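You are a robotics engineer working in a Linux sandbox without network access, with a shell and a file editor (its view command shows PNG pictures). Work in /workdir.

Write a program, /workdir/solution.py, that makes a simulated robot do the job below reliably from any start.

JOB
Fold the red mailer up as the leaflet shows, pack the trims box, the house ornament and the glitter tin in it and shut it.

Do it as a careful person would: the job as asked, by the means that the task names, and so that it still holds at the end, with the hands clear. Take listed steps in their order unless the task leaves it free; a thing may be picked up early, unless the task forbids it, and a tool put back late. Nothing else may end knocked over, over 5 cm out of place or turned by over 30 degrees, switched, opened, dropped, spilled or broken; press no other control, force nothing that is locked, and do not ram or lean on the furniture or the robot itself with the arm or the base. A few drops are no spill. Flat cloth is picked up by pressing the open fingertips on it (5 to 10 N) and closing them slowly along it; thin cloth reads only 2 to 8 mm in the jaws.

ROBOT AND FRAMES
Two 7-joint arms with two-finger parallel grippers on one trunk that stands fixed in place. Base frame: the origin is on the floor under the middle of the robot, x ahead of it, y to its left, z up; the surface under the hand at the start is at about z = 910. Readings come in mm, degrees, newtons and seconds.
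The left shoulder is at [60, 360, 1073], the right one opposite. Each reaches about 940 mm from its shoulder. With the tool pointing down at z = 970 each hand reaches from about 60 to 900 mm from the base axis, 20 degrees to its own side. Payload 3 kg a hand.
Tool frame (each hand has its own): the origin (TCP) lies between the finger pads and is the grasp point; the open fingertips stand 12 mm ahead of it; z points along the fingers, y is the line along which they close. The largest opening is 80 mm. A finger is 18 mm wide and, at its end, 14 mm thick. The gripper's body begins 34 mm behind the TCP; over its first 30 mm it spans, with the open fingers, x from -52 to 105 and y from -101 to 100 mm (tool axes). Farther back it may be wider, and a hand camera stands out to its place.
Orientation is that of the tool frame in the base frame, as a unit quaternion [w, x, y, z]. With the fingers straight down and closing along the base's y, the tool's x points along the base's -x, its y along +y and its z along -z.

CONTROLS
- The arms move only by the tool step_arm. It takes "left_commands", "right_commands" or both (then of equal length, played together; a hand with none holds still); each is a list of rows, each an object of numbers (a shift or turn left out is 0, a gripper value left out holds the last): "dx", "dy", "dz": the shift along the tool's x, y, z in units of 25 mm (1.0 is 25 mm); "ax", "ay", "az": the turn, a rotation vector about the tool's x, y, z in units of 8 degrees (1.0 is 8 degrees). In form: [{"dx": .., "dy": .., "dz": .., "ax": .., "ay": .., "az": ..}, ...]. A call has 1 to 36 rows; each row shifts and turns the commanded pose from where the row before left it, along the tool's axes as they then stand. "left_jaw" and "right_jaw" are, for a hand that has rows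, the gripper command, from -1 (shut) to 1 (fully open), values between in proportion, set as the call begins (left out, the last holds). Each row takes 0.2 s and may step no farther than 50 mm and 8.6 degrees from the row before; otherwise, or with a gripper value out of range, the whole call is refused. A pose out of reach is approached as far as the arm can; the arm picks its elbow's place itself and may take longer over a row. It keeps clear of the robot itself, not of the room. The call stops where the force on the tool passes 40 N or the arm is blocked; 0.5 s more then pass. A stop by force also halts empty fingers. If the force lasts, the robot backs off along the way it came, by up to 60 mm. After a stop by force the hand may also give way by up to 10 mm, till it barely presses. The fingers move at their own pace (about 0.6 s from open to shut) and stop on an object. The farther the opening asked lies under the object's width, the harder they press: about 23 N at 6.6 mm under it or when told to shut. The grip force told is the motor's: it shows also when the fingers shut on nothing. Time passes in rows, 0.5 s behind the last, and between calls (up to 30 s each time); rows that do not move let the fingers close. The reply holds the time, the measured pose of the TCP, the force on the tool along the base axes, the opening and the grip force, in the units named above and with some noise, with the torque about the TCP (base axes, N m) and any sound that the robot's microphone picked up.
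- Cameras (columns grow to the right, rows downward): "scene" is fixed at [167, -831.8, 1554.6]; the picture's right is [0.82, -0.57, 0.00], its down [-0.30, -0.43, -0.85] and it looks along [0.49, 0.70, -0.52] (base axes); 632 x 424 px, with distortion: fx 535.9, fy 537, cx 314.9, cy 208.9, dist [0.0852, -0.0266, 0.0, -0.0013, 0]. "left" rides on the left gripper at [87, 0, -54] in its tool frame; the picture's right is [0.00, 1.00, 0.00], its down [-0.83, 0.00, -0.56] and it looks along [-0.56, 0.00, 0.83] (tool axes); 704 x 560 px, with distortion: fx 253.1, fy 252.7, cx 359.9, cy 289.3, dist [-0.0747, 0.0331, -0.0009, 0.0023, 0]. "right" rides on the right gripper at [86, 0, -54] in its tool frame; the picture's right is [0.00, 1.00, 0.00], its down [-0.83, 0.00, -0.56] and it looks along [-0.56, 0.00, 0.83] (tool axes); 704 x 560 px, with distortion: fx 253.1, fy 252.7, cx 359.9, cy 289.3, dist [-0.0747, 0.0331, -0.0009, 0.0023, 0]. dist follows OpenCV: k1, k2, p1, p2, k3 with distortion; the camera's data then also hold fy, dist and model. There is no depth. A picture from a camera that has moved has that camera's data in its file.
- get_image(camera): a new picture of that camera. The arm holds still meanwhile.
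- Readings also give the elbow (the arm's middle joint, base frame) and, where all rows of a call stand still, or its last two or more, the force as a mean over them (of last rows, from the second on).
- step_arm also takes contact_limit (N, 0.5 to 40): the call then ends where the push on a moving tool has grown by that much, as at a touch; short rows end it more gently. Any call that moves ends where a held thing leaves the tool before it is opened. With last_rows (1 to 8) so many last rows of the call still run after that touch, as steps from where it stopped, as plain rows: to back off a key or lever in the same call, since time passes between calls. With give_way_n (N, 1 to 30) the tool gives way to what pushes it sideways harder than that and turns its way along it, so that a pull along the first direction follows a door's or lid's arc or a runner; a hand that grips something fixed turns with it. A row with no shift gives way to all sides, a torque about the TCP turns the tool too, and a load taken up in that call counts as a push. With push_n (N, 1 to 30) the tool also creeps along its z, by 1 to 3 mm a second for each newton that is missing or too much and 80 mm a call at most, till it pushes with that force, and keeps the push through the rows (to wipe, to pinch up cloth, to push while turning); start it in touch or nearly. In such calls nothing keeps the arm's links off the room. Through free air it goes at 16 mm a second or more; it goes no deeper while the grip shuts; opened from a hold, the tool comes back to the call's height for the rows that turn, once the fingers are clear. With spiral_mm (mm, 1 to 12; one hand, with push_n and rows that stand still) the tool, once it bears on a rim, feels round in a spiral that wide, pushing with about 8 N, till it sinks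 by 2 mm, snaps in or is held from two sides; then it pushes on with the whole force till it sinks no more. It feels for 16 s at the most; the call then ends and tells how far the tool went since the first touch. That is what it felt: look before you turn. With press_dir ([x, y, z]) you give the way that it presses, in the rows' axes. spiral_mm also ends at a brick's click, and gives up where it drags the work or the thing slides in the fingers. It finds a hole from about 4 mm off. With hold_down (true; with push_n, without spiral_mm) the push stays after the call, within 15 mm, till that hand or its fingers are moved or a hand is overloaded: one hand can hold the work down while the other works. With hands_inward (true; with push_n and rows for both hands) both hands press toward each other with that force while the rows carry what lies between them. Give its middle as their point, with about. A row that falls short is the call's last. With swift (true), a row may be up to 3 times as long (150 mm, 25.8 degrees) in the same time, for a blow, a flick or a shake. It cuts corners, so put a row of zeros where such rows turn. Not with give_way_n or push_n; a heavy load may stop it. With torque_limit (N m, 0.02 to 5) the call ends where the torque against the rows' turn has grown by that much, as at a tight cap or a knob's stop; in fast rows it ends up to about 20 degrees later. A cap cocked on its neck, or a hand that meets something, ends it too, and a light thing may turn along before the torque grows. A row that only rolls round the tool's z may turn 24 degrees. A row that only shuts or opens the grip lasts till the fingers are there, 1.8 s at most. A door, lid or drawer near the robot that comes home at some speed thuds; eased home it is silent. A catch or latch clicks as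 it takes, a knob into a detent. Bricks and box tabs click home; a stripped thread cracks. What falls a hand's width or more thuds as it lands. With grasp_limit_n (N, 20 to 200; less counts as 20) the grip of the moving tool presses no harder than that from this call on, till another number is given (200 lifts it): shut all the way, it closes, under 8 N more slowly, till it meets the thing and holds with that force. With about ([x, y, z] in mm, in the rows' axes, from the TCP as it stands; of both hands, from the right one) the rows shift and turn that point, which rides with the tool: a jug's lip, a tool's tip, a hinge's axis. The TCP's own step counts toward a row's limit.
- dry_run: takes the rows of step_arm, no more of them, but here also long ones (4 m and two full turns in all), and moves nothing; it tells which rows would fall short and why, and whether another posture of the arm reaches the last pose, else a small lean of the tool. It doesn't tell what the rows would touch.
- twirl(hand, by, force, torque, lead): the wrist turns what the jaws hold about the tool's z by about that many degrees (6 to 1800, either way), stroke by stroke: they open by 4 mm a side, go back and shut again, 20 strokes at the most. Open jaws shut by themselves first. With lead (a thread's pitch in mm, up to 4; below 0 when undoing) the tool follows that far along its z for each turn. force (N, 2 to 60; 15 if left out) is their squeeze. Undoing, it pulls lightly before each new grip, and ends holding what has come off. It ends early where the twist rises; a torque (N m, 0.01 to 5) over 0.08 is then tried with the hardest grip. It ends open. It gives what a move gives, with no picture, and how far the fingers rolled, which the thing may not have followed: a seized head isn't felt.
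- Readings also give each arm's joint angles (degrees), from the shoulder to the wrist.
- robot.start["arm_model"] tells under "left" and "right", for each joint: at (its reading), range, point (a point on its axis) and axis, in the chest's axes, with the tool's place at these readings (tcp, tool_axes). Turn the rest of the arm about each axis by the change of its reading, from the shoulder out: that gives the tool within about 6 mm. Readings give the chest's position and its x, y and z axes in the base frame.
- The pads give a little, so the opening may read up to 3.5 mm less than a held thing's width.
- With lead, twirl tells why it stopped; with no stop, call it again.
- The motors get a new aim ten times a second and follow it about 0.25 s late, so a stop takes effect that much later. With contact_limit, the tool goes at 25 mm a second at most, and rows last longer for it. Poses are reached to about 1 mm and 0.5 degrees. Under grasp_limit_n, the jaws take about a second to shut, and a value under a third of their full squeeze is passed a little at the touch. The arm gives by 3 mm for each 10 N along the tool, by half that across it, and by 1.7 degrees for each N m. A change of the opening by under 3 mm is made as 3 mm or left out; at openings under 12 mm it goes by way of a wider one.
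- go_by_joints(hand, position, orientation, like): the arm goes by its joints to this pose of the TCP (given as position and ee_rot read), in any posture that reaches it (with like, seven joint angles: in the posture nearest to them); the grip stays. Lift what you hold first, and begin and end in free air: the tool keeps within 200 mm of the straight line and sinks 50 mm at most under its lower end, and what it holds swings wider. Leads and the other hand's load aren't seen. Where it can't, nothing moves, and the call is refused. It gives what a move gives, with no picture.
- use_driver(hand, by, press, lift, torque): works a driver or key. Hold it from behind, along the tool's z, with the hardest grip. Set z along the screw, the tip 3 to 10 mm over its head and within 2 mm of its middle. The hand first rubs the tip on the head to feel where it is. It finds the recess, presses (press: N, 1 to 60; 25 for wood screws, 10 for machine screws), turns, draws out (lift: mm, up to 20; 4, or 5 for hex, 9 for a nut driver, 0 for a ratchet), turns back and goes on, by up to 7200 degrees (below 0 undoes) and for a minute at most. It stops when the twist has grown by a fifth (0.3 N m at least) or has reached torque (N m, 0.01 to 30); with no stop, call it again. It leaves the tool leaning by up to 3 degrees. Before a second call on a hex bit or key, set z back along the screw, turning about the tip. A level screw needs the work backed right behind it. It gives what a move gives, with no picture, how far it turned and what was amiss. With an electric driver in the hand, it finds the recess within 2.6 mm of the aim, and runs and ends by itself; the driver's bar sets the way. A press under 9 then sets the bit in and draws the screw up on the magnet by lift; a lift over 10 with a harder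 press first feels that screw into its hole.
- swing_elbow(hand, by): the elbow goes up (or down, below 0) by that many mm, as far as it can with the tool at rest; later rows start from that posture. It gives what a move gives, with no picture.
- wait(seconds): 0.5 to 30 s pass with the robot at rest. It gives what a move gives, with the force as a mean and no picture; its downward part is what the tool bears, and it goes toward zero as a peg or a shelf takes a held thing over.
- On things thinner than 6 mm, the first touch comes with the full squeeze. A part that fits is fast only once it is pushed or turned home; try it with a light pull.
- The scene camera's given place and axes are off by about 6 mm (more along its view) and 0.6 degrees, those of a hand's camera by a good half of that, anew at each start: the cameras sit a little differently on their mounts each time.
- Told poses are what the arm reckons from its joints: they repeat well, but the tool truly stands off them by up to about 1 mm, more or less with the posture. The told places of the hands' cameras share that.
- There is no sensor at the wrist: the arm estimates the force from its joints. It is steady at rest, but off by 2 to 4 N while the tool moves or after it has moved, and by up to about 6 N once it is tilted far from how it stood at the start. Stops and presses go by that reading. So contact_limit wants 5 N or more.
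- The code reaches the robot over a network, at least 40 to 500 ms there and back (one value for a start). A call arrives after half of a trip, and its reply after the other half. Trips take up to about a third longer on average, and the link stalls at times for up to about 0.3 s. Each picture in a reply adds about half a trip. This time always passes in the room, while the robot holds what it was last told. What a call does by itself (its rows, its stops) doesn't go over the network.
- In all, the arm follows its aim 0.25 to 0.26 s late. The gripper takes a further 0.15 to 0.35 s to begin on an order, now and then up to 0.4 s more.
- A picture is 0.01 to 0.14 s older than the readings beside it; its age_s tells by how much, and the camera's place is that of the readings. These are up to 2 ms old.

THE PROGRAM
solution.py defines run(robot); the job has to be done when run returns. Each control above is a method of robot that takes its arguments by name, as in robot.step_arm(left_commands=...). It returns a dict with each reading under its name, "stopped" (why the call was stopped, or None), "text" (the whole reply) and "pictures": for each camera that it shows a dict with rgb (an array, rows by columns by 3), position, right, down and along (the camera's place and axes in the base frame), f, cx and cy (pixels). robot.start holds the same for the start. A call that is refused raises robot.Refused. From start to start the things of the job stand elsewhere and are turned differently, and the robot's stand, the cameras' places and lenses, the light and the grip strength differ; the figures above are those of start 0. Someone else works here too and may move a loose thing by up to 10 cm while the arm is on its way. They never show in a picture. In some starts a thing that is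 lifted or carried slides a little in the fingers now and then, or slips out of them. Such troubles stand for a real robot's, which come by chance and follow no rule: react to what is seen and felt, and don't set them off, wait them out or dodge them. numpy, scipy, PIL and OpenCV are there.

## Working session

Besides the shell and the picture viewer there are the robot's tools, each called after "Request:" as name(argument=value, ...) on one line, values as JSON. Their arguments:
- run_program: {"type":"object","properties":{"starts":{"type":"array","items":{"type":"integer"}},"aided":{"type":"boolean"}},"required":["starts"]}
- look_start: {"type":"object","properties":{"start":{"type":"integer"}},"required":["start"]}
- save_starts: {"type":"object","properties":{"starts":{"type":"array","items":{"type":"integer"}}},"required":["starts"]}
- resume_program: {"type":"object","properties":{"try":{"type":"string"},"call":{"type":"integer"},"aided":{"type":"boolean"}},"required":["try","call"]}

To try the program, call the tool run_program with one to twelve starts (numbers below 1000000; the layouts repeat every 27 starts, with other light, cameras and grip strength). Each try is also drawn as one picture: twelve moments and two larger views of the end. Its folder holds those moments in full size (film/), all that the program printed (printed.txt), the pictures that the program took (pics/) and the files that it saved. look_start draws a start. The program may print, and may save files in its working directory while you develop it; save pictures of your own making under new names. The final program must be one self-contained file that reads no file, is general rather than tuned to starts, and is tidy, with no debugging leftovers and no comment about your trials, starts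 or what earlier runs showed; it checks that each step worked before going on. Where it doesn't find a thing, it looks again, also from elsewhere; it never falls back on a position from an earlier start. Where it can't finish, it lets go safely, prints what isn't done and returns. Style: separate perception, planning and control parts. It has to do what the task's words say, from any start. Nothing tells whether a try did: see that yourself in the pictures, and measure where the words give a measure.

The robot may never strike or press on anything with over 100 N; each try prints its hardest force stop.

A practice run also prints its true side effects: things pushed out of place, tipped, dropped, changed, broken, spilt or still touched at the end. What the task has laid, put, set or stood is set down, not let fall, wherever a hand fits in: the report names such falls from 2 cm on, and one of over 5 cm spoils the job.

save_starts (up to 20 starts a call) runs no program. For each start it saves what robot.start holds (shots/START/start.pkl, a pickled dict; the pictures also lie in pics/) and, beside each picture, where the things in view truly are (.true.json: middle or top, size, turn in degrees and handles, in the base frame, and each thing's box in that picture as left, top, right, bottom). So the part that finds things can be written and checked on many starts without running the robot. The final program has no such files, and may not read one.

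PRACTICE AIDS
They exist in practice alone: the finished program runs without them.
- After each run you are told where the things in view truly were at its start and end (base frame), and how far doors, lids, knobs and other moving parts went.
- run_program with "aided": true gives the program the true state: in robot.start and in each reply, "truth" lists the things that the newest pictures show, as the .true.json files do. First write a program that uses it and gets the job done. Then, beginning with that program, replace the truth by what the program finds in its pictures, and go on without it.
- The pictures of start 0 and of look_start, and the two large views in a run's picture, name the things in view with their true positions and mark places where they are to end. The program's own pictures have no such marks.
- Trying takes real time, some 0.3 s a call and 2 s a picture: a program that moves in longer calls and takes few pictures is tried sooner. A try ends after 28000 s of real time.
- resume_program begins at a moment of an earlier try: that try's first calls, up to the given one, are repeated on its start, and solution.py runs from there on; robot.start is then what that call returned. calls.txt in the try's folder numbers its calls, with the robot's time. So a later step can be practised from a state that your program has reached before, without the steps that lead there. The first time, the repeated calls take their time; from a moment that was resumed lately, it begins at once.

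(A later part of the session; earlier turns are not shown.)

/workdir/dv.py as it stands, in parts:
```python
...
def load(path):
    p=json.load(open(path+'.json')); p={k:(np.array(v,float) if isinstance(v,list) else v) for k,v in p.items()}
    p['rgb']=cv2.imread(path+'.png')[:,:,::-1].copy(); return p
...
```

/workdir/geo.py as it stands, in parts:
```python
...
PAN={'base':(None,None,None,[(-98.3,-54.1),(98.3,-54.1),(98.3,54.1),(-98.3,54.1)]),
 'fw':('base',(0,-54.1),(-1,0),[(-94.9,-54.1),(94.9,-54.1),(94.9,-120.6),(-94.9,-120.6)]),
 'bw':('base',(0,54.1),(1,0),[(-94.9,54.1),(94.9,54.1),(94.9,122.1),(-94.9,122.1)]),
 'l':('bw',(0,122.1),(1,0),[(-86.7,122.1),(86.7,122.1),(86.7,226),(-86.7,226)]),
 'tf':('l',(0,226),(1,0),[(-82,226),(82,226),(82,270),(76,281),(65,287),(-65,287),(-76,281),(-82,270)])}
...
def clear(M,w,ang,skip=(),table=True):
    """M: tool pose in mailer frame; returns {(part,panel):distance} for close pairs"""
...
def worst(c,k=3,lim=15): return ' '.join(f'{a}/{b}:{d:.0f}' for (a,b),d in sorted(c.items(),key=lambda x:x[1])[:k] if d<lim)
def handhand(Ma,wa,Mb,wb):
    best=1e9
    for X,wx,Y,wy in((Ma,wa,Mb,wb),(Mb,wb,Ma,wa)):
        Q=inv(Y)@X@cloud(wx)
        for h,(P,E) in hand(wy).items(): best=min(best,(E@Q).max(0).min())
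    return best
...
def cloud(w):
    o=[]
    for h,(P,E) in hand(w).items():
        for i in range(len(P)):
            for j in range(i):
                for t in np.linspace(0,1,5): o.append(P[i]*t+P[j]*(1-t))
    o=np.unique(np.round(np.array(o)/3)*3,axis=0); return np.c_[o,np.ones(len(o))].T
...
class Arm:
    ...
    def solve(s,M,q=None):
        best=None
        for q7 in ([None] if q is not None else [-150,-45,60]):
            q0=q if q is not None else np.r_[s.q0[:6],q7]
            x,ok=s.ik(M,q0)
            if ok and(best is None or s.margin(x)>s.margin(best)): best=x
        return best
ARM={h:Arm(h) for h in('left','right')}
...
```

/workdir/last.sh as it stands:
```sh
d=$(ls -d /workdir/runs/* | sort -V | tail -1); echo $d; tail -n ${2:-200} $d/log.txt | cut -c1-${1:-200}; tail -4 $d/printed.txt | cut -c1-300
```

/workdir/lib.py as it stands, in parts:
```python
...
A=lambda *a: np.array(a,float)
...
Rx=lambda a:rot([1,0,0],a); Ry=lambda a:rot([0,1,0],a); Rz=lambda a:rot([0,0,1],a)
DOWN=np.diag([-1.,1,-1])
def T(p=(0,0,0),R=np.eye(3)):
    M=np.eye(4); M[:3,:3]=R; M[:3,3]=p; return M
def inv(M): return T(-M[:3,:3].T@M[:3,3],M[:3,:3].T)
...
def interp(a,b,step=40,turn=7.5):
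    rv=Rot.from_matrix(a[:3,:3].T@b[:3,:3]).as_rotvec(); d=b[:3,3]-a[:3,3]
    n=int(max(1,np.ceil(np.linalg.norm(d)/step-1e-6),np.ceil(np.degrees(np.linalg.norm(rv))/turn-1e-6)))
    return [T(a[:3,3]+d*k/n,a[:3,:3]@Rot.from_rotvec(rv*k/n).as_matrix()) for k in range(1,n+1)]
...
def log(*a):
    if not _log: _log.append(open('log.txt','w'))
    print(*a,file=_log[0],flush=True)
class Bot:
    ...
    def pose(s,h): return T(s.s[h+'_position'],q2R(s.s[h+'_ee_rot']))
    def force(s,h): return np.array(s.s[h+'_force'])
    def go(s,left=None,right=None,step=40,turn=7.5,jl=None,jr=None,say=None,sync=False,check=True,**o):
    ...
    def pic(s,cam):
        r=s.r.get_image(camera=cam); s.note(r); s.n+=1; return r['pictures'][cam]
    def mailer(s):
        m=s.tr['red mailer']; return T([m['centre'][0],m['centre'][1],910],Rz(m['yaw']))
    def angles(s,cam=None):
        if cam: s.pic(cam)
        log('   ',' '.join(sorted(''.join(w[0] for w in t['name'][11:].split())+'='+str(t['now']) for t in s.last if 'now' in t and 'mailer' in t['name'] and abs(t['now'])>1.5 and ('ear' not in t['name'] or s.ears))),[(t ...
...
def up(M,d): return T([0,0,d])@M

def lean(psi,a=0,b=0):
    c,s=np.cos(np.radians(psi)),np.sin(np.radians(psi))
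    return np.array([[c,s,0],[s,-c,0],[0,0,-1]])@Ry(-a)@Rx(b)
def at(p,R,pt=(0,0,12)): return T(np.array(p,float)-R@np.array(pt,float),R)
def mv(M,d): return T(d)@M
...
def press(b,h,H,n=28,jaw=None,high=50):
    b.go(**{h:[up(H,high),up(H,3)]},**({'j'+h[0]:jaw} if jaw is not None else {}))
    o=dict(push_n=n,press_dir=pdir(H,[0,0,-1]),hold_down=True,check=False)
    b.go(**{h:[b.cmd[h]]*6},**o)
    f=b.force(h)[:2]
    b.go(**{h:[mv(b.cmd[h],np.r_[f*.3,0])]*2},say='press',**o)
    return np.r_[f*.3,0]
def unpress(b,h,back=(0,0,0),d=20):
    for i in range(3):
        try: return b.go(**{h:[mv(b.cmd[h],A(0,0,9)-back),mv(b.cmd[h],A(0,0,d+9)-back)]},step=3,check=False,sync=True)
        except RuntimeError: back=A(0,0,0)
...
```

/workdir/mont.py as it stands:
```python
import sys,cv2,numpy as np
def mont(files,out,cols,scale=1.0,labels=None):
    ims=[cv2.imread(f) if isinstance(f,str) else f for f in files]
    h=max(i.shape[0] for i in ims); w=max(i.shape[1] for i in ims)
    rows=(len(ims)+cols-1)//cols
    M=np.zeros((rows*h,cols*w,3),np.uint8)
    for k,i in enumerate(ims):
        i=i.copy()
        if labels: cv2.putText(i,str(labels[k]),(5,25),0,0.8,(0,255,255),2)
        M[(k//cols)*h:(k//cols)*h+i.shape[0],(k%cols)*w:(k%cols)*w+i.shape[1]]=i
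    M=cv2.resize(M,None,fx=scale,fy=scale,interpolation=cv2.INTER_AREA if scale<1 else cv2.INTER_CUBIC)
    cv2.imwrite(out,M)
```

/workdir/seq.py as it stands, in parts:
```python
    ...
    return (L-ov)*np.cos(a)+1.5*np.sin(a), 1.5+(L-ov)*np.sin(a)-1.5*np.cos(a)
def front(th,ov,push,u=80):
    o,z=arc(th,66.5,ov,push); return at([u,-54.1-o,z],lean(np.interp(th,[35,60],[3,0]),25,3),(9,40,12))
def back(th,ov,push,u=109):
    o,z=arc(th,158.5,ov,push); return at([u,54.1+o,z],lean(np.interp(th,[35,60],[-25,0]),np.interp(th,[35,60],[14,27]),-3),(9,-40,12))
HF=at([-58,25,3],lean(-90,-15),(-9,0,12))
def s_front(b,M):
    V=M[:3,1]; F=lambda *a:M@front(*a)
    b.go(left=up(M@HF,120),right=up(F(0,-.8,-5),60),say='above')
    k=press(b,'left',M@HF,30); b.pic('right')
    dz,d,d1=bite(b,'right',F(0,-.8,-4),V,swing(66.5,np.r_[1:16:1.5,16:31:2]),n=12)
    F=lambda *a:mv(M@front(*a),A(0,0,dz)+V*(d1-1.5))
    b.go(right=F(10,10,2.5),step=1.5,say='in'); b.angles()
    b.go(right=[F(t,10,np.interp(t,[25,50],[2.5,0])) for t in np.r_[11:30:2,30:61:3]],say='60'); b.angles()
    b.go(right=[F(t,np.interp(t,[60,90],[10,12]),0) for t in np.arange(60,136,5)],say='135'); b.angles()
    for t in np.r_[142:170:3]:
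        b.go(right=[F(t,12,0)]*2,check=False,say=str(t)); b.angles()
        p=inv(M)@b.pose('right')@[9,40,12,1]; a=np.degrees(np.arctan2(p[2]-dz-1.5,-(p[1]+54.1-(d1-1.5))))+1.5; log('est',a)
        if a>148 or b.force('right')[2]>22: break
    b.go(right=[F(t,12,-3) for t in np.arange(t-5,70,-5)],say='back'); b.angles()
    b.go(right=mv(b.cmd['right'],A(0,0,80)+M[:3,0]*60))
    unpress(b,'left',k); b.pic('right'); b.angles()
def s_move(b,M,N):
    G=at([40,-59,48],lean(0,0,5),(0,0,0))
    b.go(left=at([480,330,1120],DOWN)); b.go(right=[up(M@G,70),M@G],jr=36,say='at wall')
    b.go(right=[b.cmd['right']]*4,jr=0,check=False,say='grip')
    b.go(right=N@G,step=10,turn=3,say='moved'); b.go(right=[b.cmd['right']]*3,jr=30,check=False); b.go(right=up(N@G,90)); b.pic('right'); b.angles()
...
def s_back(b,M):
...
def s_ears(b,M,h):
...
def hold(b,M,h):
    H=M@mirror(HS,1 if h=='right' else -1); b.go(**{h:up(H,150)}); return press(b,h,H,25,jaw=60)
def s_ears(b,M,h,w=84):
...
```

Request:
run_program(starts=[2], aided=true)

```text
start 2: the program crashed; ended at 100 s after 53 calls; force stops 1, the hardest at 40 N; side effects: none; picture: runs/059_start2/film.png
truly, at the start (base frame, mm): red mailer middle [630.0, 126.0, 911.0], turned -92.0 degrees; trims box middle [798.0, -95.0, 919.0], turned 25.0 degrees; red mailer inside top [634.0, 126.0, 913.0], turned -92.0 degrees; house ornament middle [500.0, -160.0, 919.0], turned -166.0 degrees; glitter tin middle [640.0, -185.0, 919.0], turned -36.0 degrees; red door gable middle [502.0, -350.0, 975.0], turned -135.0 degrees; window wall middle [442.0, -290.0, 949.0], turned -135.0 degrees; window wall middle [472.0, -320.0, 949.0], turned -135.0 degrees; snowy tree middle [565.0, -257.0, 957.0],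 turned -90.0 degrees; blue window gable middle [531.0, -380.0, 975.0], turned -135.0 degrees; red mailer left front ear middle [546.0, 248.0, 911.0], turned to -0.0 degrees (shut 90.0, open 0.0); red mailer front wall middle [542.0, 129.0, 911.0], turned to 0.0 degrees (shut 90.0, open 0.0); snowy tree middle [618.0, -310.0, 957.0], turned -90.0 degrees; red mailer left outer wall middle [633.0, 259.0, 911.0], turned to -0.0 degrees (shut 90.0, open 0.0); wall holder middle [487.0, -335.0, 919.0], turned -135.0 degrees; red mailer left wall top middle [634.0, 296.0, 911.0], turned to 0.0 degrees (shut 90.0, open 0.0)
truly, at the end (base frame, mm): red mailer middle [641.0, 127.0, 911.0], turned -87.0 degrees; trims box middle [798.0, -95.0, 919.0], turned 25.0 degrees; red mailer inside top [645.0, 127.0, 913.0], turned -87.0 degrees; house ornament middle [500.0, -160.0, 919.0], turned -166.0 degrees; glitter tin middle [640.0, -185.0, 919.0], turned -36.0 degrees; red mailer front wall middle [553.0, 122.0, 912.0], turned to 1.1 degrees (shut 90.0, open 0.0); red mailer right front ear middle [561.0, 3.0, 912.0], turned to 0.0 degrees (shut 90.0, open 0.0); red mailer right outer wall middle [648.0, -5.0, 912.0], turned to 0.0 degrees (shut 90.0, open 0.0); red mailer left front ear middle [548.0, 241.0, 912.0], turned to 0.0 degrees (shut 90.0, open 0.0); red mailer left back ear middle [721.0, 250.0, 912.0], turned to 0.1 degrees (shut 90.0, open 0.0); red mailer left lid wing middle [808.0, 249.0, 912.0], turned to 0.0 degrees (shut 90.0, open 0.0); red mailer right wall top middle [650.0, -43.0, 912.0], turned to -0.0 degrees (shut 90.0, open 0.0); red mailer back wall middle [729.0, 132.0, 912.0], turned to 0.0 degrees (shut 90.0, open 0.0); red mailer left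 outer wall middle [633.0, 259.0, 912.0], turned to 0.0 degrees (shut 90.0, open 0.0); red mailer right back ear middle [734.0, 13.0, 912.0], turned to 0.0 degrees (shut 90.0, open 0.0); red mailer lid middle [815.0, 137.0, 912.0], turned to -0.0 degrees (shut 90.0, open 0.0)
truly, parts that move: red mailer left front ear turns from 90 (shut) to 0 (open) degrees: -0 at the start, -0 to -0 on the way, 0 at the end; red mailer front wall turns from 90 (shut) to 0 (open) degrees: 0 at the start, 0 to 1.1 on the way, 1.1 at the end; red mailer left outer wall turns from 90 (shut) to 0 (open) degrees: -0 at the start, -0 to -0 on the way, 0 at the end; red mailer left wall top turns from 90 (shut) to 0 (open) degrees: 0 at the start, 0 to 0.1 on the way, 0.1 at the end; red mailer right front ear turns from 90 (shut) to 0 (open) degrees: -0 at the start, -0 to -0 on the way, 0 at the end; red mailer right outer wall turns from 90 (shut) to 0 (open) degrees: -0 at the start, -0 to -0 on the way, 0 at the end; red mailer right wall top turns from 90 (shut) to 0 (open) degrees: 0 at the start, 0 to 0 on the way, -0 at the end; red mailer back wall turns from 90 (shut) to 0 (open) degrees: -0 at the start, -0 to -0 on the way, 0 at the end
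Traceback (most recent call last):
  File "solution.py", line 5, in run
    N=T([595,126,910],Rz(-90)); s_move(b,M,N); log('== back',b.n); s_back(b,b.mailer()); b.ears=True
                                                                   ~~~~~~^^^^^^^^^^^^^^
  File "/workdir/seq.py", line 51, in s_back
    if b.s['left_gripper_width']<1.5: raise RuntimeError('no pinch')
                                      ^^^^^^^^^^^^^^^^^^^^^^^^^^^^^^
RuntimeError: no pinch
```

```bash
cd /workdir; bash last.sh 200
```

```text
/workdir/runs/059_start2
#2 t=4.4 above l p[ 650.9  183.5 1046.6] e[-0.5  0.2 -0.3] 0.2 F[-0.8  1.4 -2.3] w80.0 r p[541.   53.9 987.9] e[0.  0.6 0.5] 0.2 F[-0.4  1.9  1.3] w80.0 
#6 t=10.3 press l p[651.1 183.8 927. ] e[ 3.8 -0.7 -2.9] 0.8 F[-1.2  1.  27.9] w80.0 
#10 t=15.8 None r p[542.   52.7 927.1] e[ 0.  -0.6  5.7] 0.6 F[-0.3  0.8  1.3] w79.8 STOP
[ 0.  -4.3  0.1  1. ]
bite dz -0.3 edge 4.3 top 24.9 [-11.3  -0.6   5.2] [-0.7  2.8  0.9]
     [([632.0, 126.0, 911.0], -91.0, 0)]
     [([632.0, 126.0, 911.0], -91.0, 0)]
#17 t=34.9 in r p[561.   49.7 926.7] e[-7.6 -2.7 -1.2] 1.5 F[-20.8  -8.1   6.7] w80.0 
     [([639.0, 127.0, 911.0], -88.0, 0)]
#19 t=40.5 60 r p[596.8  48.4 973.8] e[-0.6 -0.9 -0.8] 0.2 F[-1.   2.   0.9] w80.0 
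     [([641.0, 127.0, 911.0], -87.0, 0)]
#21 t=45.1 135 r p[668.8  45.8 966.6] e[-0.6 -1.  -0.8] 0.3 F[-1.1  1.5  0.5] w80.0 
     [([641.0, 127.0, 911.0], -87.0, 0)]
#22 t=46.5 142 r p[672.9  45.2 962. ] e[-1.  -1.4 -0.5] 0.3 F[-0.4  1.5 -0.1] w80.0 
     [([641.0, 127.0, 911.0], -87.0, 0)]
est 141.75767506782609
#23 t=47.8 145 r p[675.3  45.4 959.3] e[-0.4 -1.2 -1. ] 0.3 F[-1.1  1.2  0.1] w80.0 
     [([641.0, 127.0, 911.0], -87.0, 0)]
est 145.73365271097344
#24 t=49.2 148 r p[676.7  45.1 957.2] e[-0.6 -1.4 -0.8] 0.2 F[-0.6  0.7  0.3] w80.0 
     [([641.0, 127.0, 911.0], -87.0, 0)]
est 148.31051203091508
#26 t=53.6 back r p[607.6  48.  978.3] e[-0.5 -0.9 -0.7] 0.2 F[0.5 2.2 1.2] w80.0 
     [([641.0, 127.0, 911.0], -87.0, 0)]
#29 t=57.0 None l p[654.3 185.4 927.2] e[  2.9   2.1 -31.7] 2.0 F[-0.9  0.5  1.2] w80.0 STOP stopped in row 2 (left hand): the force on the tool passed its limit at 40 N (the readings are from after t
     [([641.0, 127.0, 911.0], -87.0, 0)]
#35 t=66.7 at wall r p[583.5  82.7 957.3] e[-0.7 -1.3 -0.7] 0.4 F[1.  1.4 0.7] w36.1 
#36 t=68.9 grip r p[583.7  82.5 957.1] e[-0.5 -1.5 -0.9] 0.4 F[1.7 1.1 0.3] w0.0 
#38 t=71.2 moved r p[535.4  85.  956.2] e[-0.6 -1.  -1.8] 0.4 F[0.9 0.8 1. ] w0.0 
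     [([641.0, 127.0, 911.0], -87.0, 0)]
== back 42
#44 t=84.2 at wall l p[ 784.3  294.1 1051.5] e[ 0.5 -0.8 -0.4] 0.5 F[-1.8 -0.4 -0.1] w80.0 r p[582.4  92.5 944.4] e[-0.8 -1.4 -0.7] 0.3 F[-0.1  2.1 -0.1] w36.1 
#45 t=85.9 grip r p[583.2  94.  944.5] e[-0.   0.1 -0.6] 0.3 F[-0.3  1.4  0. ] w0.0 
#47 t=89.3 roll r p[ 581.6   57.6 1031.6] e[-0.5  0.  -1. ] 0.3 F[ 0.7  2.2 -0.6] w0.0 
     [([641.0, 127.0, 911.0], -87.0, 0)]
#50 t=92.9 astride l p[ 796.4  229.8 1028.5] e[-0.7 -0.6  0.4] 0.4 F[-2.8 -1.3 -1.6] w80.0 
     [([641.0, 127.0, 911.0], -87.0, 0)]
#52 t=97.3 unroll l p[ 764.7  245.2 1059. ] e[ 0.2 -1.   0.7] 0.4 F[-1.8 -1.2 -0.6] w80.0 r p[577.5  92.7 943.2] e[ 0.3 -0.9 -0.4] 0.2 F[0.4 1.1 0.3] w0.0 
     [([641.0, 127.0, 911.0], -87.0, 0)]
#53 t=99.8 pinch l p[ 764.3  245.5 1058.8] e[-0.2 -0.7  0.5] 0.3 F[-1.7 -1.   0. ] w0.0 
     [([641.0, 127.0, 911.0], -87.0, 0)]
  File "/workdir/seq.py", line 51, in s_back
    if b.s['left_gripper_width']<1.5: raise RuntimeError('no pinch')
                                      ^^^^^^^^^^^^^^^^^^^^^^^^^^^^^^
RuntimeError: no pinch
```

```bash
cd /workdir; python3 - <<'E'
import json,glob
th={}
for f in sorted(glob.glob('shots/15/pics/*.true.json')):
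    for t in json.load(open(f))['things']: th[t['name']+str(t['centre'])]=t
for k,t in th.items():
    if 'mailer ' not in k: print({a:b for a,b in t.items() if a!='box'})
E
ls view | head -40; cat dv.py
```

```text
a.png
b.png
import json,cv2,numpy as np
from mont import mont
def load(path):
    p=json.load(open(path+'.json')); p={k:(np.array(v,float) if isinstance(v,list) else v) for k,v in p.items()}
    p['rgb']=cv2.imread(path+'.png')[:,:,::-1].copy(); return p
def project(p,P):
    d=np.asarray(P,float)-p['position']
    z=d@p['along']; z=np.where(z>1,z,np.nan); x=d@p['right']/z; y=d@p['down']/z
    k1,k2,p1,p2,k3=p['dist']; r2=x*x+y*y; g=1+k1*r2+k2*r2*r2+k3*r2**3
    xd=x*g+2*p1*x*y+p2*(r2+2*x*x); yd=y*g+p1*(r2+2*y*y)+2*p2*x*y
    return np.stack([p['cx']+p['f']*xd,p['cy']+p['fy']*yd],-1)
def ortho(p,c,yaw,ur,vr,z,s=2):
    u=np.arange(ur[0]*s,ur[1]*s)/s; v=np.arange(vr[1]*s,vr[0]*s,-1)/s
    U,V=np.meshgrid(u,v); a=np.radians(yaw)
    P=np.stack([c[0]+U*np.cos(a)-V*np.sin(a),c[1]+U*np.sin(a)+V*np.cos(a),np.full(U.shape,z)],-1)
    m=np.nan_to_num(project(p,P),nan=-1).astype(np.float32)
    return cv2.remap(p['rgb'],m[...,0],m[...,1],cv2.INTER_CUBIC)[:,:,::-1].copy()
def grid(im,ur,vr,s,step=20):
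    for u in range(int(np.ceil(ur[0]/step))*step,ur[1],step):
        x=int((u-ur[0])*s); im[::4,x]=(255,255,0); cv2.putText(im,str(u),(x+1,12),0,0.4,(0,255,255),1)
    for v in range(int(np.ceil(vr[0]/step))*step+step,vr[1],step):
        y=int((vr[1]-v)*s); im[y,::4]=(255,255,0); cv2.putText(im,str(v),(0,y-2),0,0.4,(0,255,255),1)
    return imTraceback (most recent call last):
  File "<stdin>", line 4, in <module>
KeyError: 'centre'
```

```bash
cd /workdir; cat > lay.py <<'E'
import json,glob,numpy as np,cv2
from geo import PAN
def things(n):
    th={}
    for f in sorted(glob.glob(f'/workdir/shots/{n}/pics/*.true.json')):
        for t in json.load(open(f))['things']:
            c=t.get('centre') or t.get('top'); th[t['name']+str(c)]={**t,'c':c}
    return list(th.values())
if __name__=='__main__':
    for t in things(15):
        if 'mailer ' not in t['name']: print({a:b for a,b in t.items() if a not in('box','c')})
    ims=[]
    for n in range(27):
        im=np.full((250,330,3),255,np.uint8); pr=lambda P:np.c_[(560-np.array(P)[:,1])*.29,(1150-np.array(P)[:,0])*.29].astype(np.int32)
        for t in things(n):
            a=np.radians(t.get('yaw',0)); R=np.array([[np.cos(a),np.sin(a)],[-np.sin(a),np.cos(a)]])
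            if t['name']=='red mailer':
                for v in PAN.values(): cv2.polylines(im,[pr(np.array(v[3])@R+t['c'][:2])],True,(0,0,220))
                yaw=t['yaw']
            elif 'mailer' not in t['name']:
                s=t['size']; P=np.array([(-1,-1),(1,-1),(1,1),(-1,1)])*np.array(s[:2])/2
                col=(0,160,0) if t['name'] in('trims box','house ornament','glitter tin') else (200,0,0) if s[2]>25 else (0,0,0)
                cv2.polylines(im,[pr(P@R+t['c'][:2])],True,col)
                if 'blue window' in t['name']: e=t['c'][0]-79; cv2.polylines(im,[pr([(e,-600),(e,600)])],False,(128,128,128)); cv2.polylines(im,[pr([(e+600,-600),(e+600,600)])],False,(128,128,128))
        cv2.putText(im,f'{n} {yaw}',(2,12),0,.45,(0,0,0)); cv2.rectangle(im,(0,0),(329,249),(200,200,200)); ims.append(im)
    from mont import mont; mont(ims[:15],'view/a.png',5); mont(ims[15:],'view/b.png',4)
E
python3 lay.py
```

```text
{'name': 'red mailer', 'centre': [728.0, 101.0, 911.0], 'size': [196.0, 108.0, 3.0], 'yaw': 65.0, 'tilt': 0, 'foot_top_z': [910.0, 913.0]}
{'name': 'trims box', 'centre': [853.0, -226.0, 919.0], 'size': [50.0, 80.0, 18.0], 'yaw': -95.0, 'tilt': 0, 'foot_top_z': [910.0, 928.0]}
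{'name': 'house ornament', 'centre': [662.0, -224.0, 919.0], 'size': [50.0, 75.0, 18.0], 'yaw': 85.0, 'tilt': 0, 'foot_top_z': [910.0, 928.0]}
{'name': 'glitter tin', 'centre': [771.0, -134.0, 919.0], 'size': [52.0, 52.0, 18.0], 'yaw': 156.0, 'tilt': 0, 'foot_top_z': [910.0, 928.0]}
{'name': 'red door gable', 'centre': [602.0, -400.0, 975.0], 'size': [88.0, 6.0, 118.0], 'yaw': -135.0, 'tilt': 0, 'foot_top_z': [916.0, 1034.0]}
{'name': 'window wall', 'centre': [572.0, -370.0, 949.0], 'size': [96.0, 6.0, 66.0], 'yaw': -135.0, 'tilt': 0, 'foot_top_z': [916.0, 982.0]}
{'name': 'window wall', 'centre': [542.0, -340.0, 949.0], 'size': [96.0, 6.0, 66.0], 'yaw': -135.0, 'tilt': 0, 'foot_top_z': [916.0, 982.0]}
{'name': 'blue window gable', 'centre': [631.0, -429.0, 975.0], 'size': [88.0, 6.0, 118.0], 'yaw': -135.0, 'tilt': 0, 'foot_top_z': [916.0, 1034.0]}
{'name': 'wall holder', 'centre': [587.0, -385.0, 919.0], 'size': [116.0, 165.0, 18.0], 'yaw': -135.0, 'tilt': 0, 'foot_top_z': [910.0, 928.0]}
{'name': 'snowy tree', 'centre': [665.0, -307.0, 957.0], 'size': [36.0, 36.0, 95.0], 'yaw': -90.0, 'tilt': 0, 'foot_top_z': [910.0, 1005.0]}
{'name': 'snowy tree', 'centre': [718.0, -360.0, 957.0], 'size': [36.0, 36.0, 95.0], 'yaw': -90.0, 'tilt': 0, 'foot_top_z': [910.0, 1005.0]}
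{'name': 'church base', 'centre': [438.0, -533.0, 951.0], 'size': [240.0, 150.0, 82.0], 'yaw': -135.0, 'tilt': 0, 'foot_top_z': [910.0, 992.0]}
```

View /workdir/view/a.png

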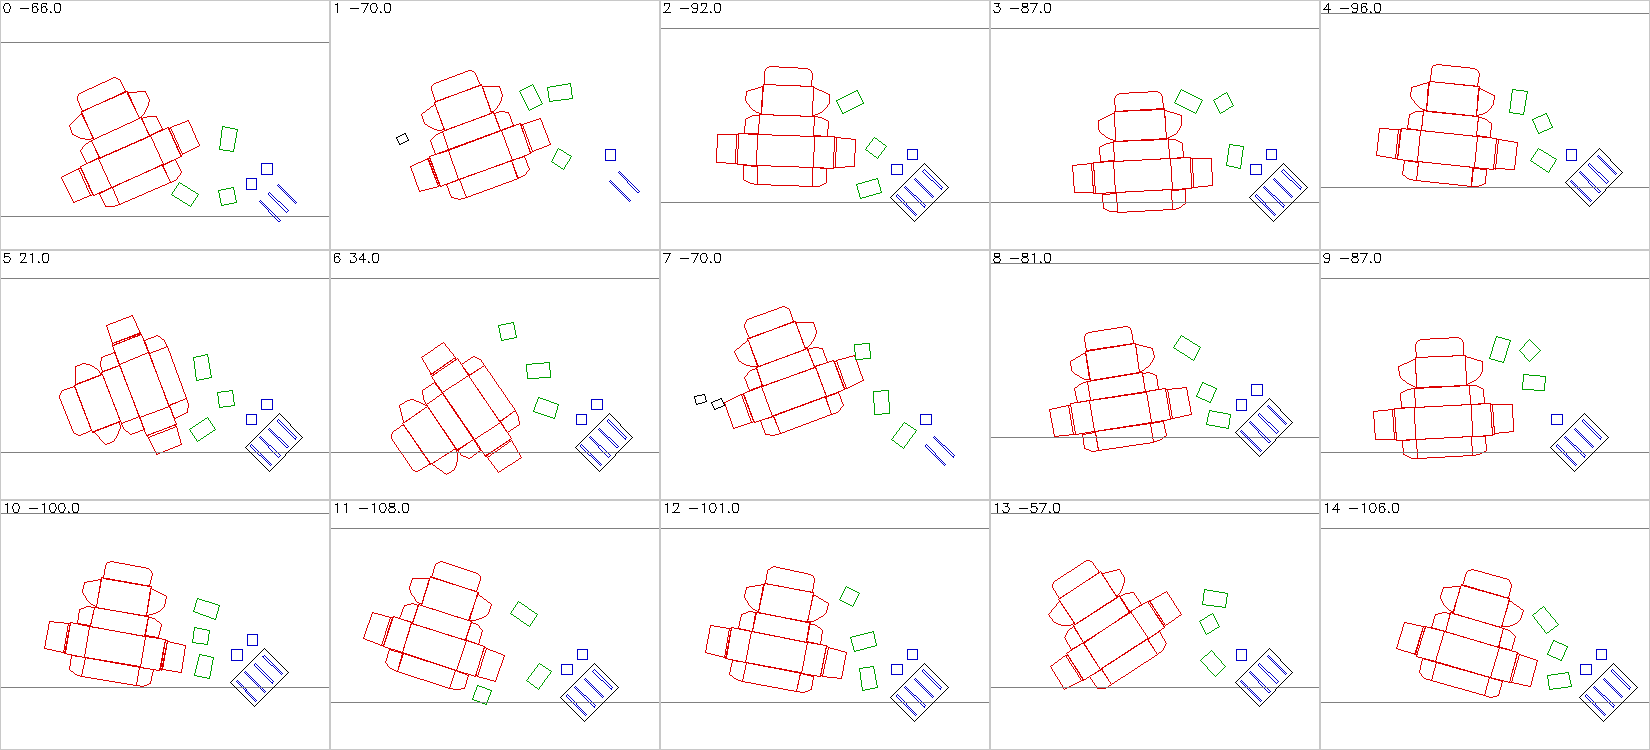

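View /workdir/view/b.png

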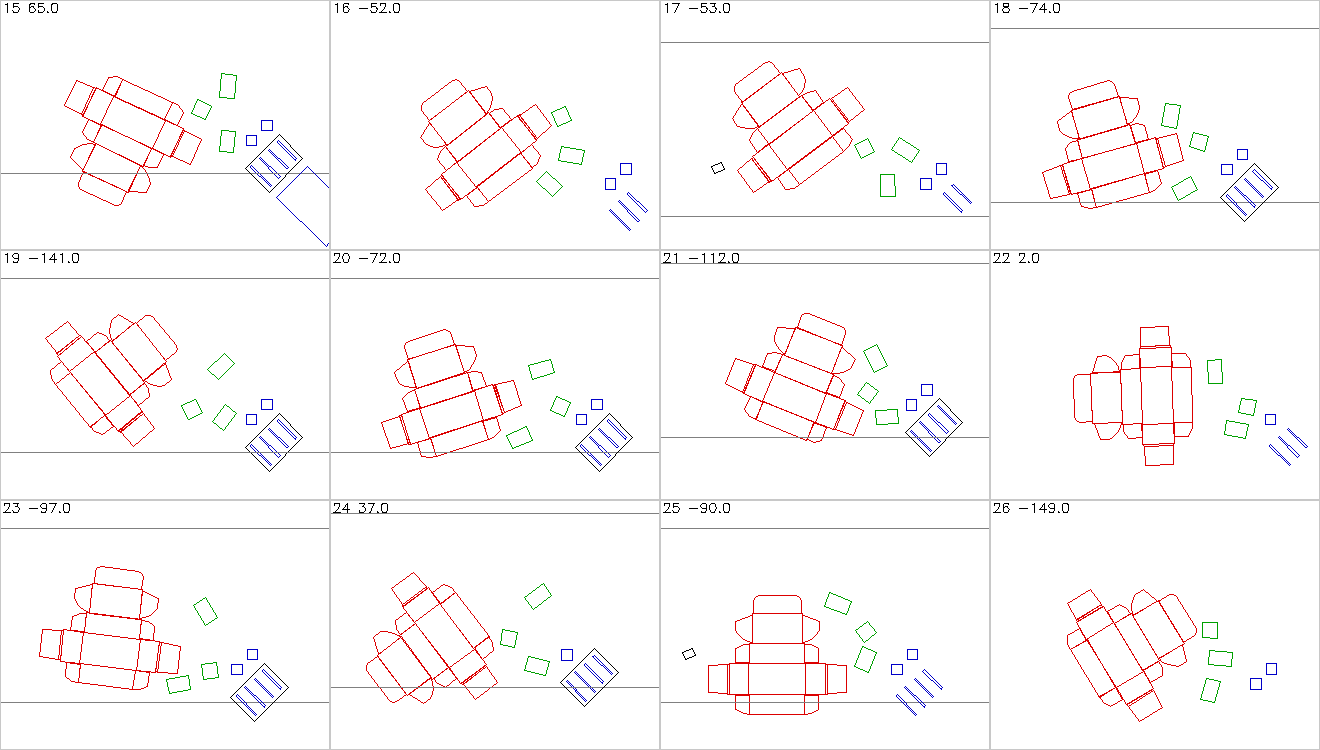

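```bash
cd /workdir; python3 - <<'E'
import cv2
from mont import mont
ims=[]
for n in (7,15,22):
    for c in('scene','left','right'):
        im=cv2.imread(f'shots/{n}/pics/000_{c}.png'); ims.append(cv2.resize(im,(560,420)))
mont(ims,'view/a.png',3)
E
```

```text
(no output)
```

View /workdir/view/a.png

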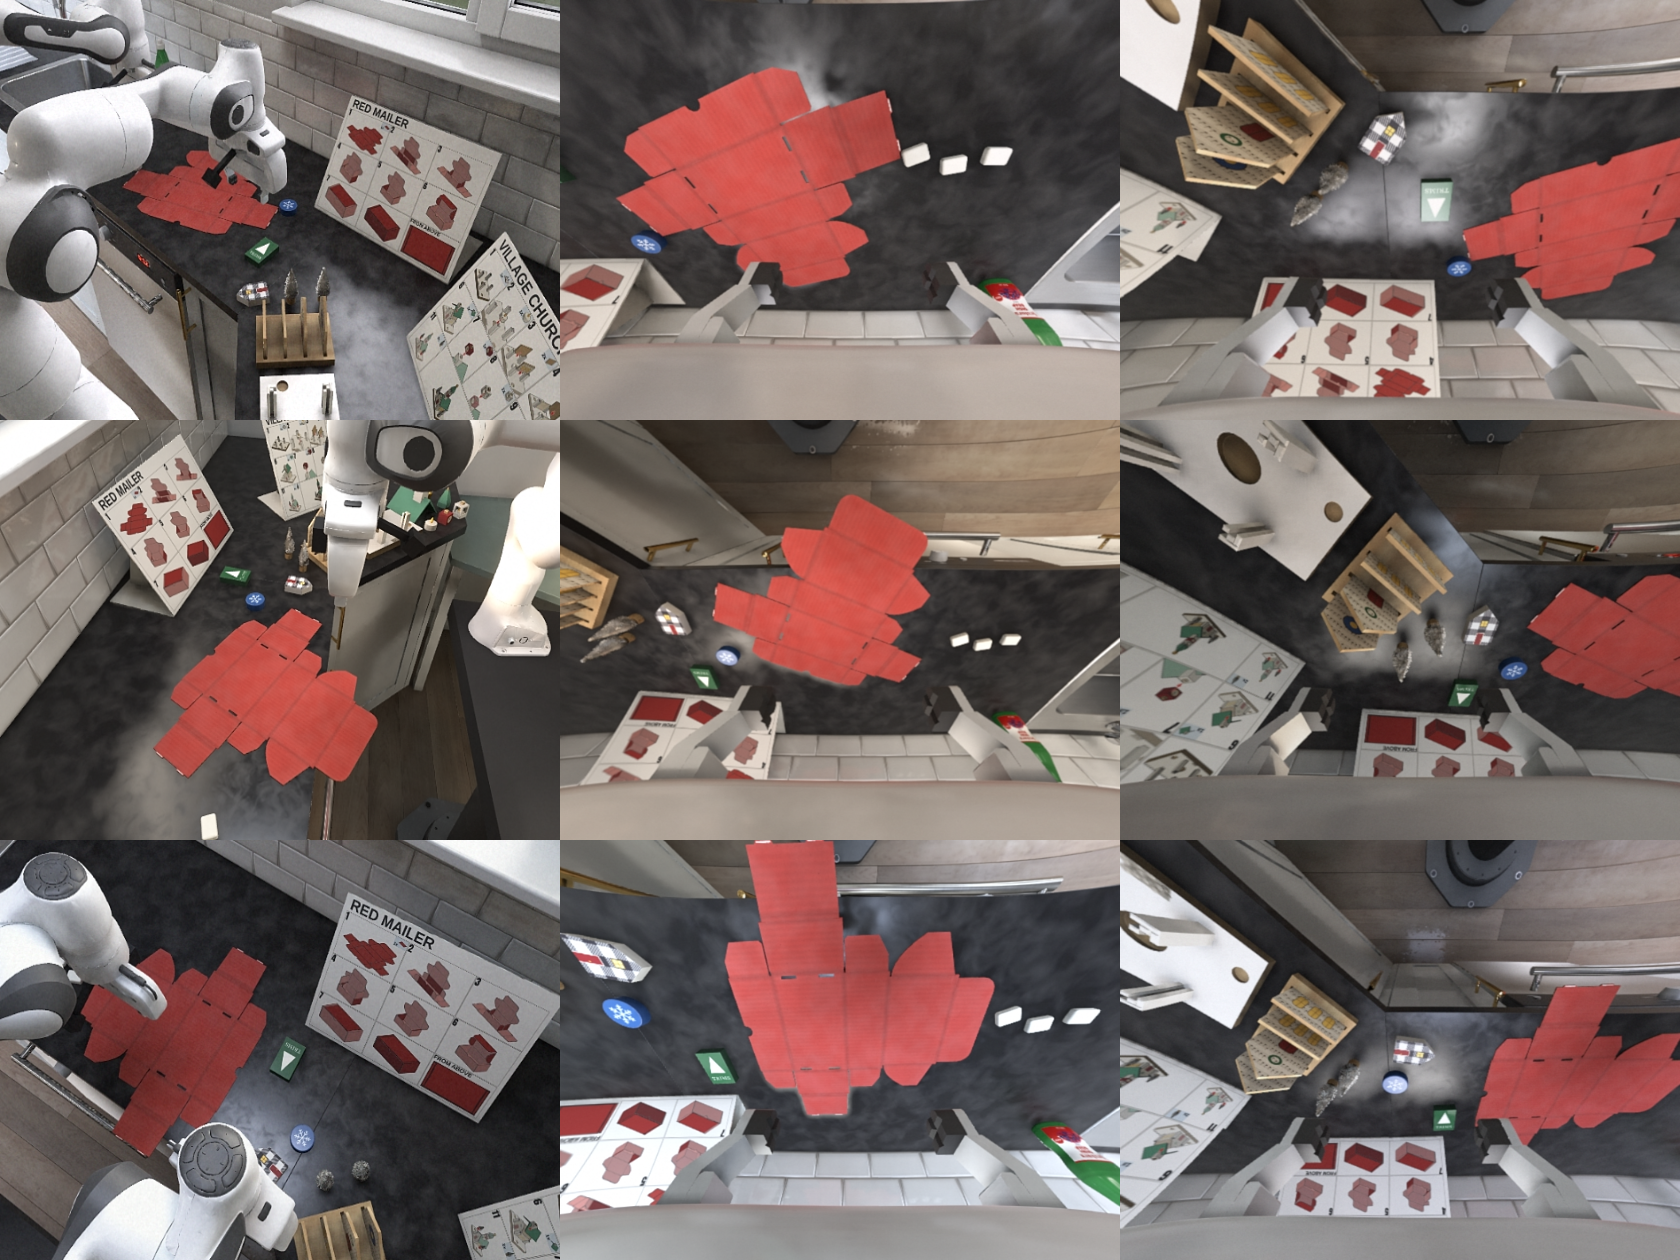

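```bash
cd /workdir
python3 - <<'E'
s=open('seq.py').read()
i=s.index("def front("); j=s.index("def back(")
s=s[:i]+'''def front(th,ov=12,u=80,L=66.5,off=0):
    a=np.radians(th); b=np.interp(th,[15,60],[40,3]); c=np.radians(max(b,90-th) if th<90-b else 90-th)
    c=np.radians(b if th<90-b else 90-th)
    e=A(u,-54.1-L*np.cos(a)-(1.5+off)*np.sin(a),1.5+L*np.sin(a)-(1.5+off)*np.cos(a))
    return at(e+ov*A(0,np.sin(c),-np.cos(c)),Rx(b)@lean(0,25),(9,40,12))
'''+s[j:]
i=s.index("def s_front("); j=s.index("def s_move(")
s=s[:i]+'''def cage(b,M,N,k):
    """k=+1: right hand in the front corner, left in the rear one"""
    C=lambda s,g,z=.2:at([s*(157+g),-s*k*(63.3+g),z],lean(-90))
    path=interp(M,N,15,3)
    b.go(left=M@C(-1,8,60),right=M@C(1,8,60),jl=0,jr=0,sync=True); b.pic('left')
    b.go(left=[M@C(-1,8,8),M@C(-1,8)],right=[M@C(1,8,8),M@C(1,8)],step=10,say='down')
    b.go(left=M@C(-1,1.2),right=M@C(1,1.2),step=3,say='in'); b.angles()
    b.go(left=[P@C(-1,1.2) for P in path],right=[P@C(1,1.2) for P in path],say='slid'); b.angles()
    b.go(left=[N@C(-1,6,2),N@C(-1,6,100)],right=[N@C(1,6,2),N@C(1,6,100)]); b.angles('left')
def s_front(b,M):
    F=lambda t,**k:M@front(t,**k); V=M[:3,1]
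    X=mv(F(0,ov=15,off=5),-V*30)
    b.go(left=up(M@HF,120),right=[up(X,100),X],jl=80,jr=80,say='above')
    k=press(b,'left',M@HF,25); b.pic('right')
    b.go(right=F(0,ov=15,off=5),step=8,say='under'); b.angles()
    b.go(right=[F(t,ov=np.interp(t,[15,50],[15,12])) for t in np.r_[0:30:3]],say='27'); b.angles()
    b.go(right=[F(t,ov=np.interp(t,[15,50],[15,12])) for t in np.r_[30:141:5]],say='140'); b.angles()
    for t in np.r_[146:176:3]:
        b.go(right=[F(t)]*2,check=False,say=str(t)); b.angles()
        p=inv(M)@b.pose('right')@[9,40,12,1]; a=np.degrees(np.arctan2(p[2]-1.5,-(p[1]+54.1)))+1.5; log('est',a)
        if a>148 or b.force('right')[2]>20: break
    b.go(right=[F(t,off=3) for t in np.arange(t-5,70,-5)],say='back'); b.angles()
    b.go(right=mv(b.cmd['right'],A(0,0,80)+M[:3,0]*60))
    unpress(b,'left',k,80); b.pic('right'); b.angles()
'''+s[j:]
open('seq.py','w').write(s)
E
cat > t4.py <<'E'
from seq import *
from geo import *
import seq
M0=T([550,130,910],Rz(-90))
for t in(0,10,20,30,45,60,90,120,148):
    X=seq.front(t,ov=np.interp(t,[15,50],[15,12])); ang=dict(fw=t); q=ARM['right'].solve(M0@X)
    c=cloud(80); P=(X@c)[:3]; over=P[1]>-98
    print(t,worst(clear(X,80,ang,skip=[('f+','fw'),('f+b','fw')],table=False),4,25),'| zmin over table %.0f void %.0f'%(P[2,over].min(),P[2,~over].min() if (~over).any() else 99),'hh %.0f'%handhand(X,80,seq.HF,80),q)
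E
python3 t4.py
cat > solution.py <<'E'
import sys; sys.path.insert(0,'/workdir')
from seq import *
def run(robot):
    b=Bot(robot); M=T([630,126,910],Rz(-92)); N=T([550,130,910],Rz(-90)); cage(b,M,N,-1); log('== front',b.n); s_front(b,b.mailer())
    b.go(left=at([480,330,1120],DOWN)); log('== back',b.n); s_back(b,b.mailer()); b.ears=True
    log('== ears',b.n); M=b.mailer(); k=hold(b,M,'right'); s_ears(b,M,'left'); unpress(b,'right',k,100)
    log('== ears2',b.n); M=b.mailer(); k=hold(b,M,'left'); s_ears(b,M,'right'); unpress(b,'left',k,100)
E
sed -i "s/'red mailer'\]/'red mailer']/" lib.py; python3 - <<'E'
import pickle
st=pickle.load(open('/workdir/s2.pkl','rb'))
for t in st['truth']:
    if t['name']=='red mailer': t['centre']=[550,130,911]; t['yaw']=-90
pickle.dump(st,open('/workdir/s2.pkl','wb'))
E
python3 mock.py /workdir/s2.pkl
```

```text
0 f+b/rfe:5 f+/rfe:5 body/rfe:18 f-/base:22 | zmin over table 26 void -24 hh 39 [  27.4   13.1   13.9  126.7 -133.9    8.    72.2]
10 f+b/rfe:5 f+/rfe:5 body/rfe:18 body/fw:24 | zmin over table 37 void -12 hh 34 [  26.    11.9   14.8  127.  -130.6    7.1   68.5]
20 f+b/rfe:6 f+/rfe:6 body/rfe:19 body/fw:24 | zmin over table 40 void 3 hh 30 [  24.8   11.9   13.4  126.5 -118.6    1.8   56.6]
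30 f+/rfe:6 f+b/rfe:6 body/rfe:20 | zmin over table 43 void 15 hh 21 [ 33.5  10.    3.5 137.6 -48.3  -5.9  -9.9]
45 f+/rfe:7 f+b/rfe:7 body/rfe:21 | zmin over table 36 void 32 hh 16 [ 40.5   8.2   5.9 134.   32.6  11.3 -77.9]
60 f+/rfe:7 f+b/rfe:7 body/rfe:21 | zmin over table 46 void 46 hh 15 [ 37.3  10.5   4.6 125.9  34.2  28.8 -77.1]
90 f+/rfe:7 f+b/rfe:7 body/rfe:22 | zmin over table 55 void 88 hh 15 [ 33.2  13.2   6.2 120.4  31.3  31.9 -76.4]
120 f+/rfe:8 f+b/rfe:9 body/rfe:25 | zmin over table 49 void 99 hh 16 [ 29.8  17.2   8.  115.8  29.7  33.  -76.7]
148 f+/rfe:10 f+b/rfe:11 f+/base:20 f-/base:24 | zmin over table 31 void 99 hh 19 [ 27.1  21.3   9.9 112.6  28.6  32.3 -77.3]
ok 98 calls
```

Request:
run_program(starts=[2], aided=true)

```text
start 2: the program crashed; ended at 288 s after 162 calls; force stops 1, the hardest at 42 N; side effects: mailer right front ear is still touched; mailer left inner is still touched; picture: runs/060_start2/film.png
truly, at the start (base frame, mm): red mailer middle [630.0, 126.0, 911.0], turned -92.0 degrees; trims box middle [798.0, -95.0, 919.0], turned 25.0 degrees; red mailer inside top [634.0, 126.0, 913.0], turned -92.0 degrees; house ornament middle [500.0, -160.0, 919.0], turned -166.0 degrees; glitter tin middle [640.0, -185.0, 919.0], turned -36.0 degrees; red door gable middle [502.0, -350.0, 975.0], turned -135.0 degrees; window wall middle [442.0, -290.0, 949.0], turned -135.0 degrees; window wall middle [472.0, -320.0, 949.0], turned -135.0 degrees; snowy tree middle [565.0, -257.0, 957.0], turned -90.0 degrees; blue window gable middle [531.0, -380.0, 975.0], turned -135.0 degrees; red mailer left front ear middle [546.0, 248.0, 911.0], turned to -0.0 degrees (shut 90.0, open 0.0); red mailer front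 wall middle [542.0, 129.0, 911.0], turned to 0.0 degrees (shut 90.0, open 0.0); snowy tree middle [618.0, -310.0, 957.0], turned -90.0 degrees; red mailer left outer wall middle [633.0, 259.0, 911.0], turned to -0.0 degrees (shut 90.0, open 0.0); wall holder middle [487.0, -335.0, 919.0], turned -135.0 degrees; red mailer left wall top middle [634.0, 296.0, 911.0], turned to 0.0 degrees (shut 90.0, open 0.0)
truly, at the end (base frame, mm): red mailer middle [546.0, 120.0, 912.0], turned -82.0 degrees; trims box middle [798.0, -95.0, 919.0], turned 25.0 degrees; red mailer inside top [550.0, 120.0, 913.0], turned -82.0 degrees; house ornament middle [500.0, -160.0, 919.0], turned -167.0 degrees; glitter tin middle [640.0, -185.0, 919.0], turned -36.0 degrees; red mailer left inner wall middle [516.0, 324.0, 911.0], turned to 0.4 degrees (shut 90.0, open 0.0); red mailer left wall top middle [521.0, 288.0, 912.0], turned to 0.3 degrees (shut 90.0, open 0.0); red mailer right front ear middle [494.0, -8.0, 940.0], turned to -9.8 degrees (shut 90.0, open 0.0); red mailer left outer wall middle [527.0, 251.0, 912.0], turned to -1.0 degrees (shut 90.0, open 0.0); red mailer right outer wall middle [565.0, -11.0, 912.0], turned to 0.5 degrees (shut 90.0, open 0.0); red mailer right wall top middle [570.0, -48.0, 912.0], turned to -0.3 degrees (shut 90.0, open 0.0); red mailer right back ear middle [601.0, 25.0, 949.0], turned to 73.3 degrees (shut 90.0, open 0.0); red mailer left back ear middle [572.0, 228.0, 950.0], turned to 69.8 degrees (shut 90.0, open 0.0); red mailer left front ear middle [488.0, 212.0, 951.0], turned to 77.7 degrees (shut 90.0, open 0.0); red mailer right inner wall middle [576.0, -85.0, 912.0], turned to 0.4 degrees (shut 90.0, open 0.0); red mailer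 front wall middle [480.0, 110.0, 943.0], turned to 69.1 degrees (shut 90.0, open 0.0)
truly, parts that move: red mailer left front ear turns from 90 (shut) to 0 (open) degrees: -0 at the start, -26.1 to 143.2 on the way, 77.7 at the end; red mailer front wall turns from 90 (shut) to 0 (open) degrees: 0 at the start, -0.1 to 146.3 on the way, 69.1 at the end; red mailer left outer wall turns from 90 (shut) to 0 (open) degrees: -0 at the start, -1 to 0.7 on the way, -1 at the end; red mailer left wall top turns from 90 (shut) to 0 (open) degrees: 0 at the start, -0.6 to 0.3 on the way, 0.3 at the end; red mailer right back ear turns from 90 (shut) to 0 (open) degrees: 0 at the start, -27.8 to 136.5 on the way, 73.3 at the end; red mailer right wall top turns from 90 (shut) to 0 (open) degrees: 0 at the start, -0.6 to 3.5 on the way, -0.3 at the end; red mailer right outer wall turns from 90 (shut) to 0 (open) degrees: -0 at the start, -6.7 to 4.9 on the way, 0.5 at the end; red mailer right inner wall turns from 90 (shut) to 0 (open) degrees: 0 at the start, 0 to 4.8 on the way, 0.4 at the end
Traceback (most recent call last):
  File "solution.py", line 7, in run
    log('== ears2',b.n); M=b.mailer(); k=hold(b,M,'left'); s_ears(b,M,'right'); unpress(b,'left',k,100)
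                                                           ~~~~~~^^^^^^^^^^^^^
  File "/workdir/seq.py", line 176, in s_ears
    go([P(mv(X,A(15,0,40))),P(X)],**J(40 if pre is not None else 50),sync=True); go(P(f(e0)),step=15,say='astride'); go([P(f(e0))]*4,**J(0),check=False,say='pinch'); b.angles()
                                                                                 ~~^^^^^^^^^^^^^^^^^^^^^^^^^^^^^^^^
  File "/workdir/seq.py", line 173, in <lambda>
    s=1 if h=='right' else -1; P=lambda X:M@mirror(X,s); go=lambda X,**o:b.go(**{h:X},**o); J=lambda w:{'j'+h[0]:w}
                                                                         ~~~~^^^^^^^^^^^^^
  File "/workdir/lib.py", line 69, in go
    if s.s['stopped'] and 'contact_limit' not in o and 'held thing' not in s.s['stopped']: raise RuntimeError(s.s['stopped'])
                                                                                           ^^^^^^^^^^^^^^^^^^^^^^^^^^^^^^^^^^
RuntimeError: stopped in row 5 (right hand): the force on the tool passed its limit at 42 N (the readings are from after the stop); the commanded pose is now the measured one
```

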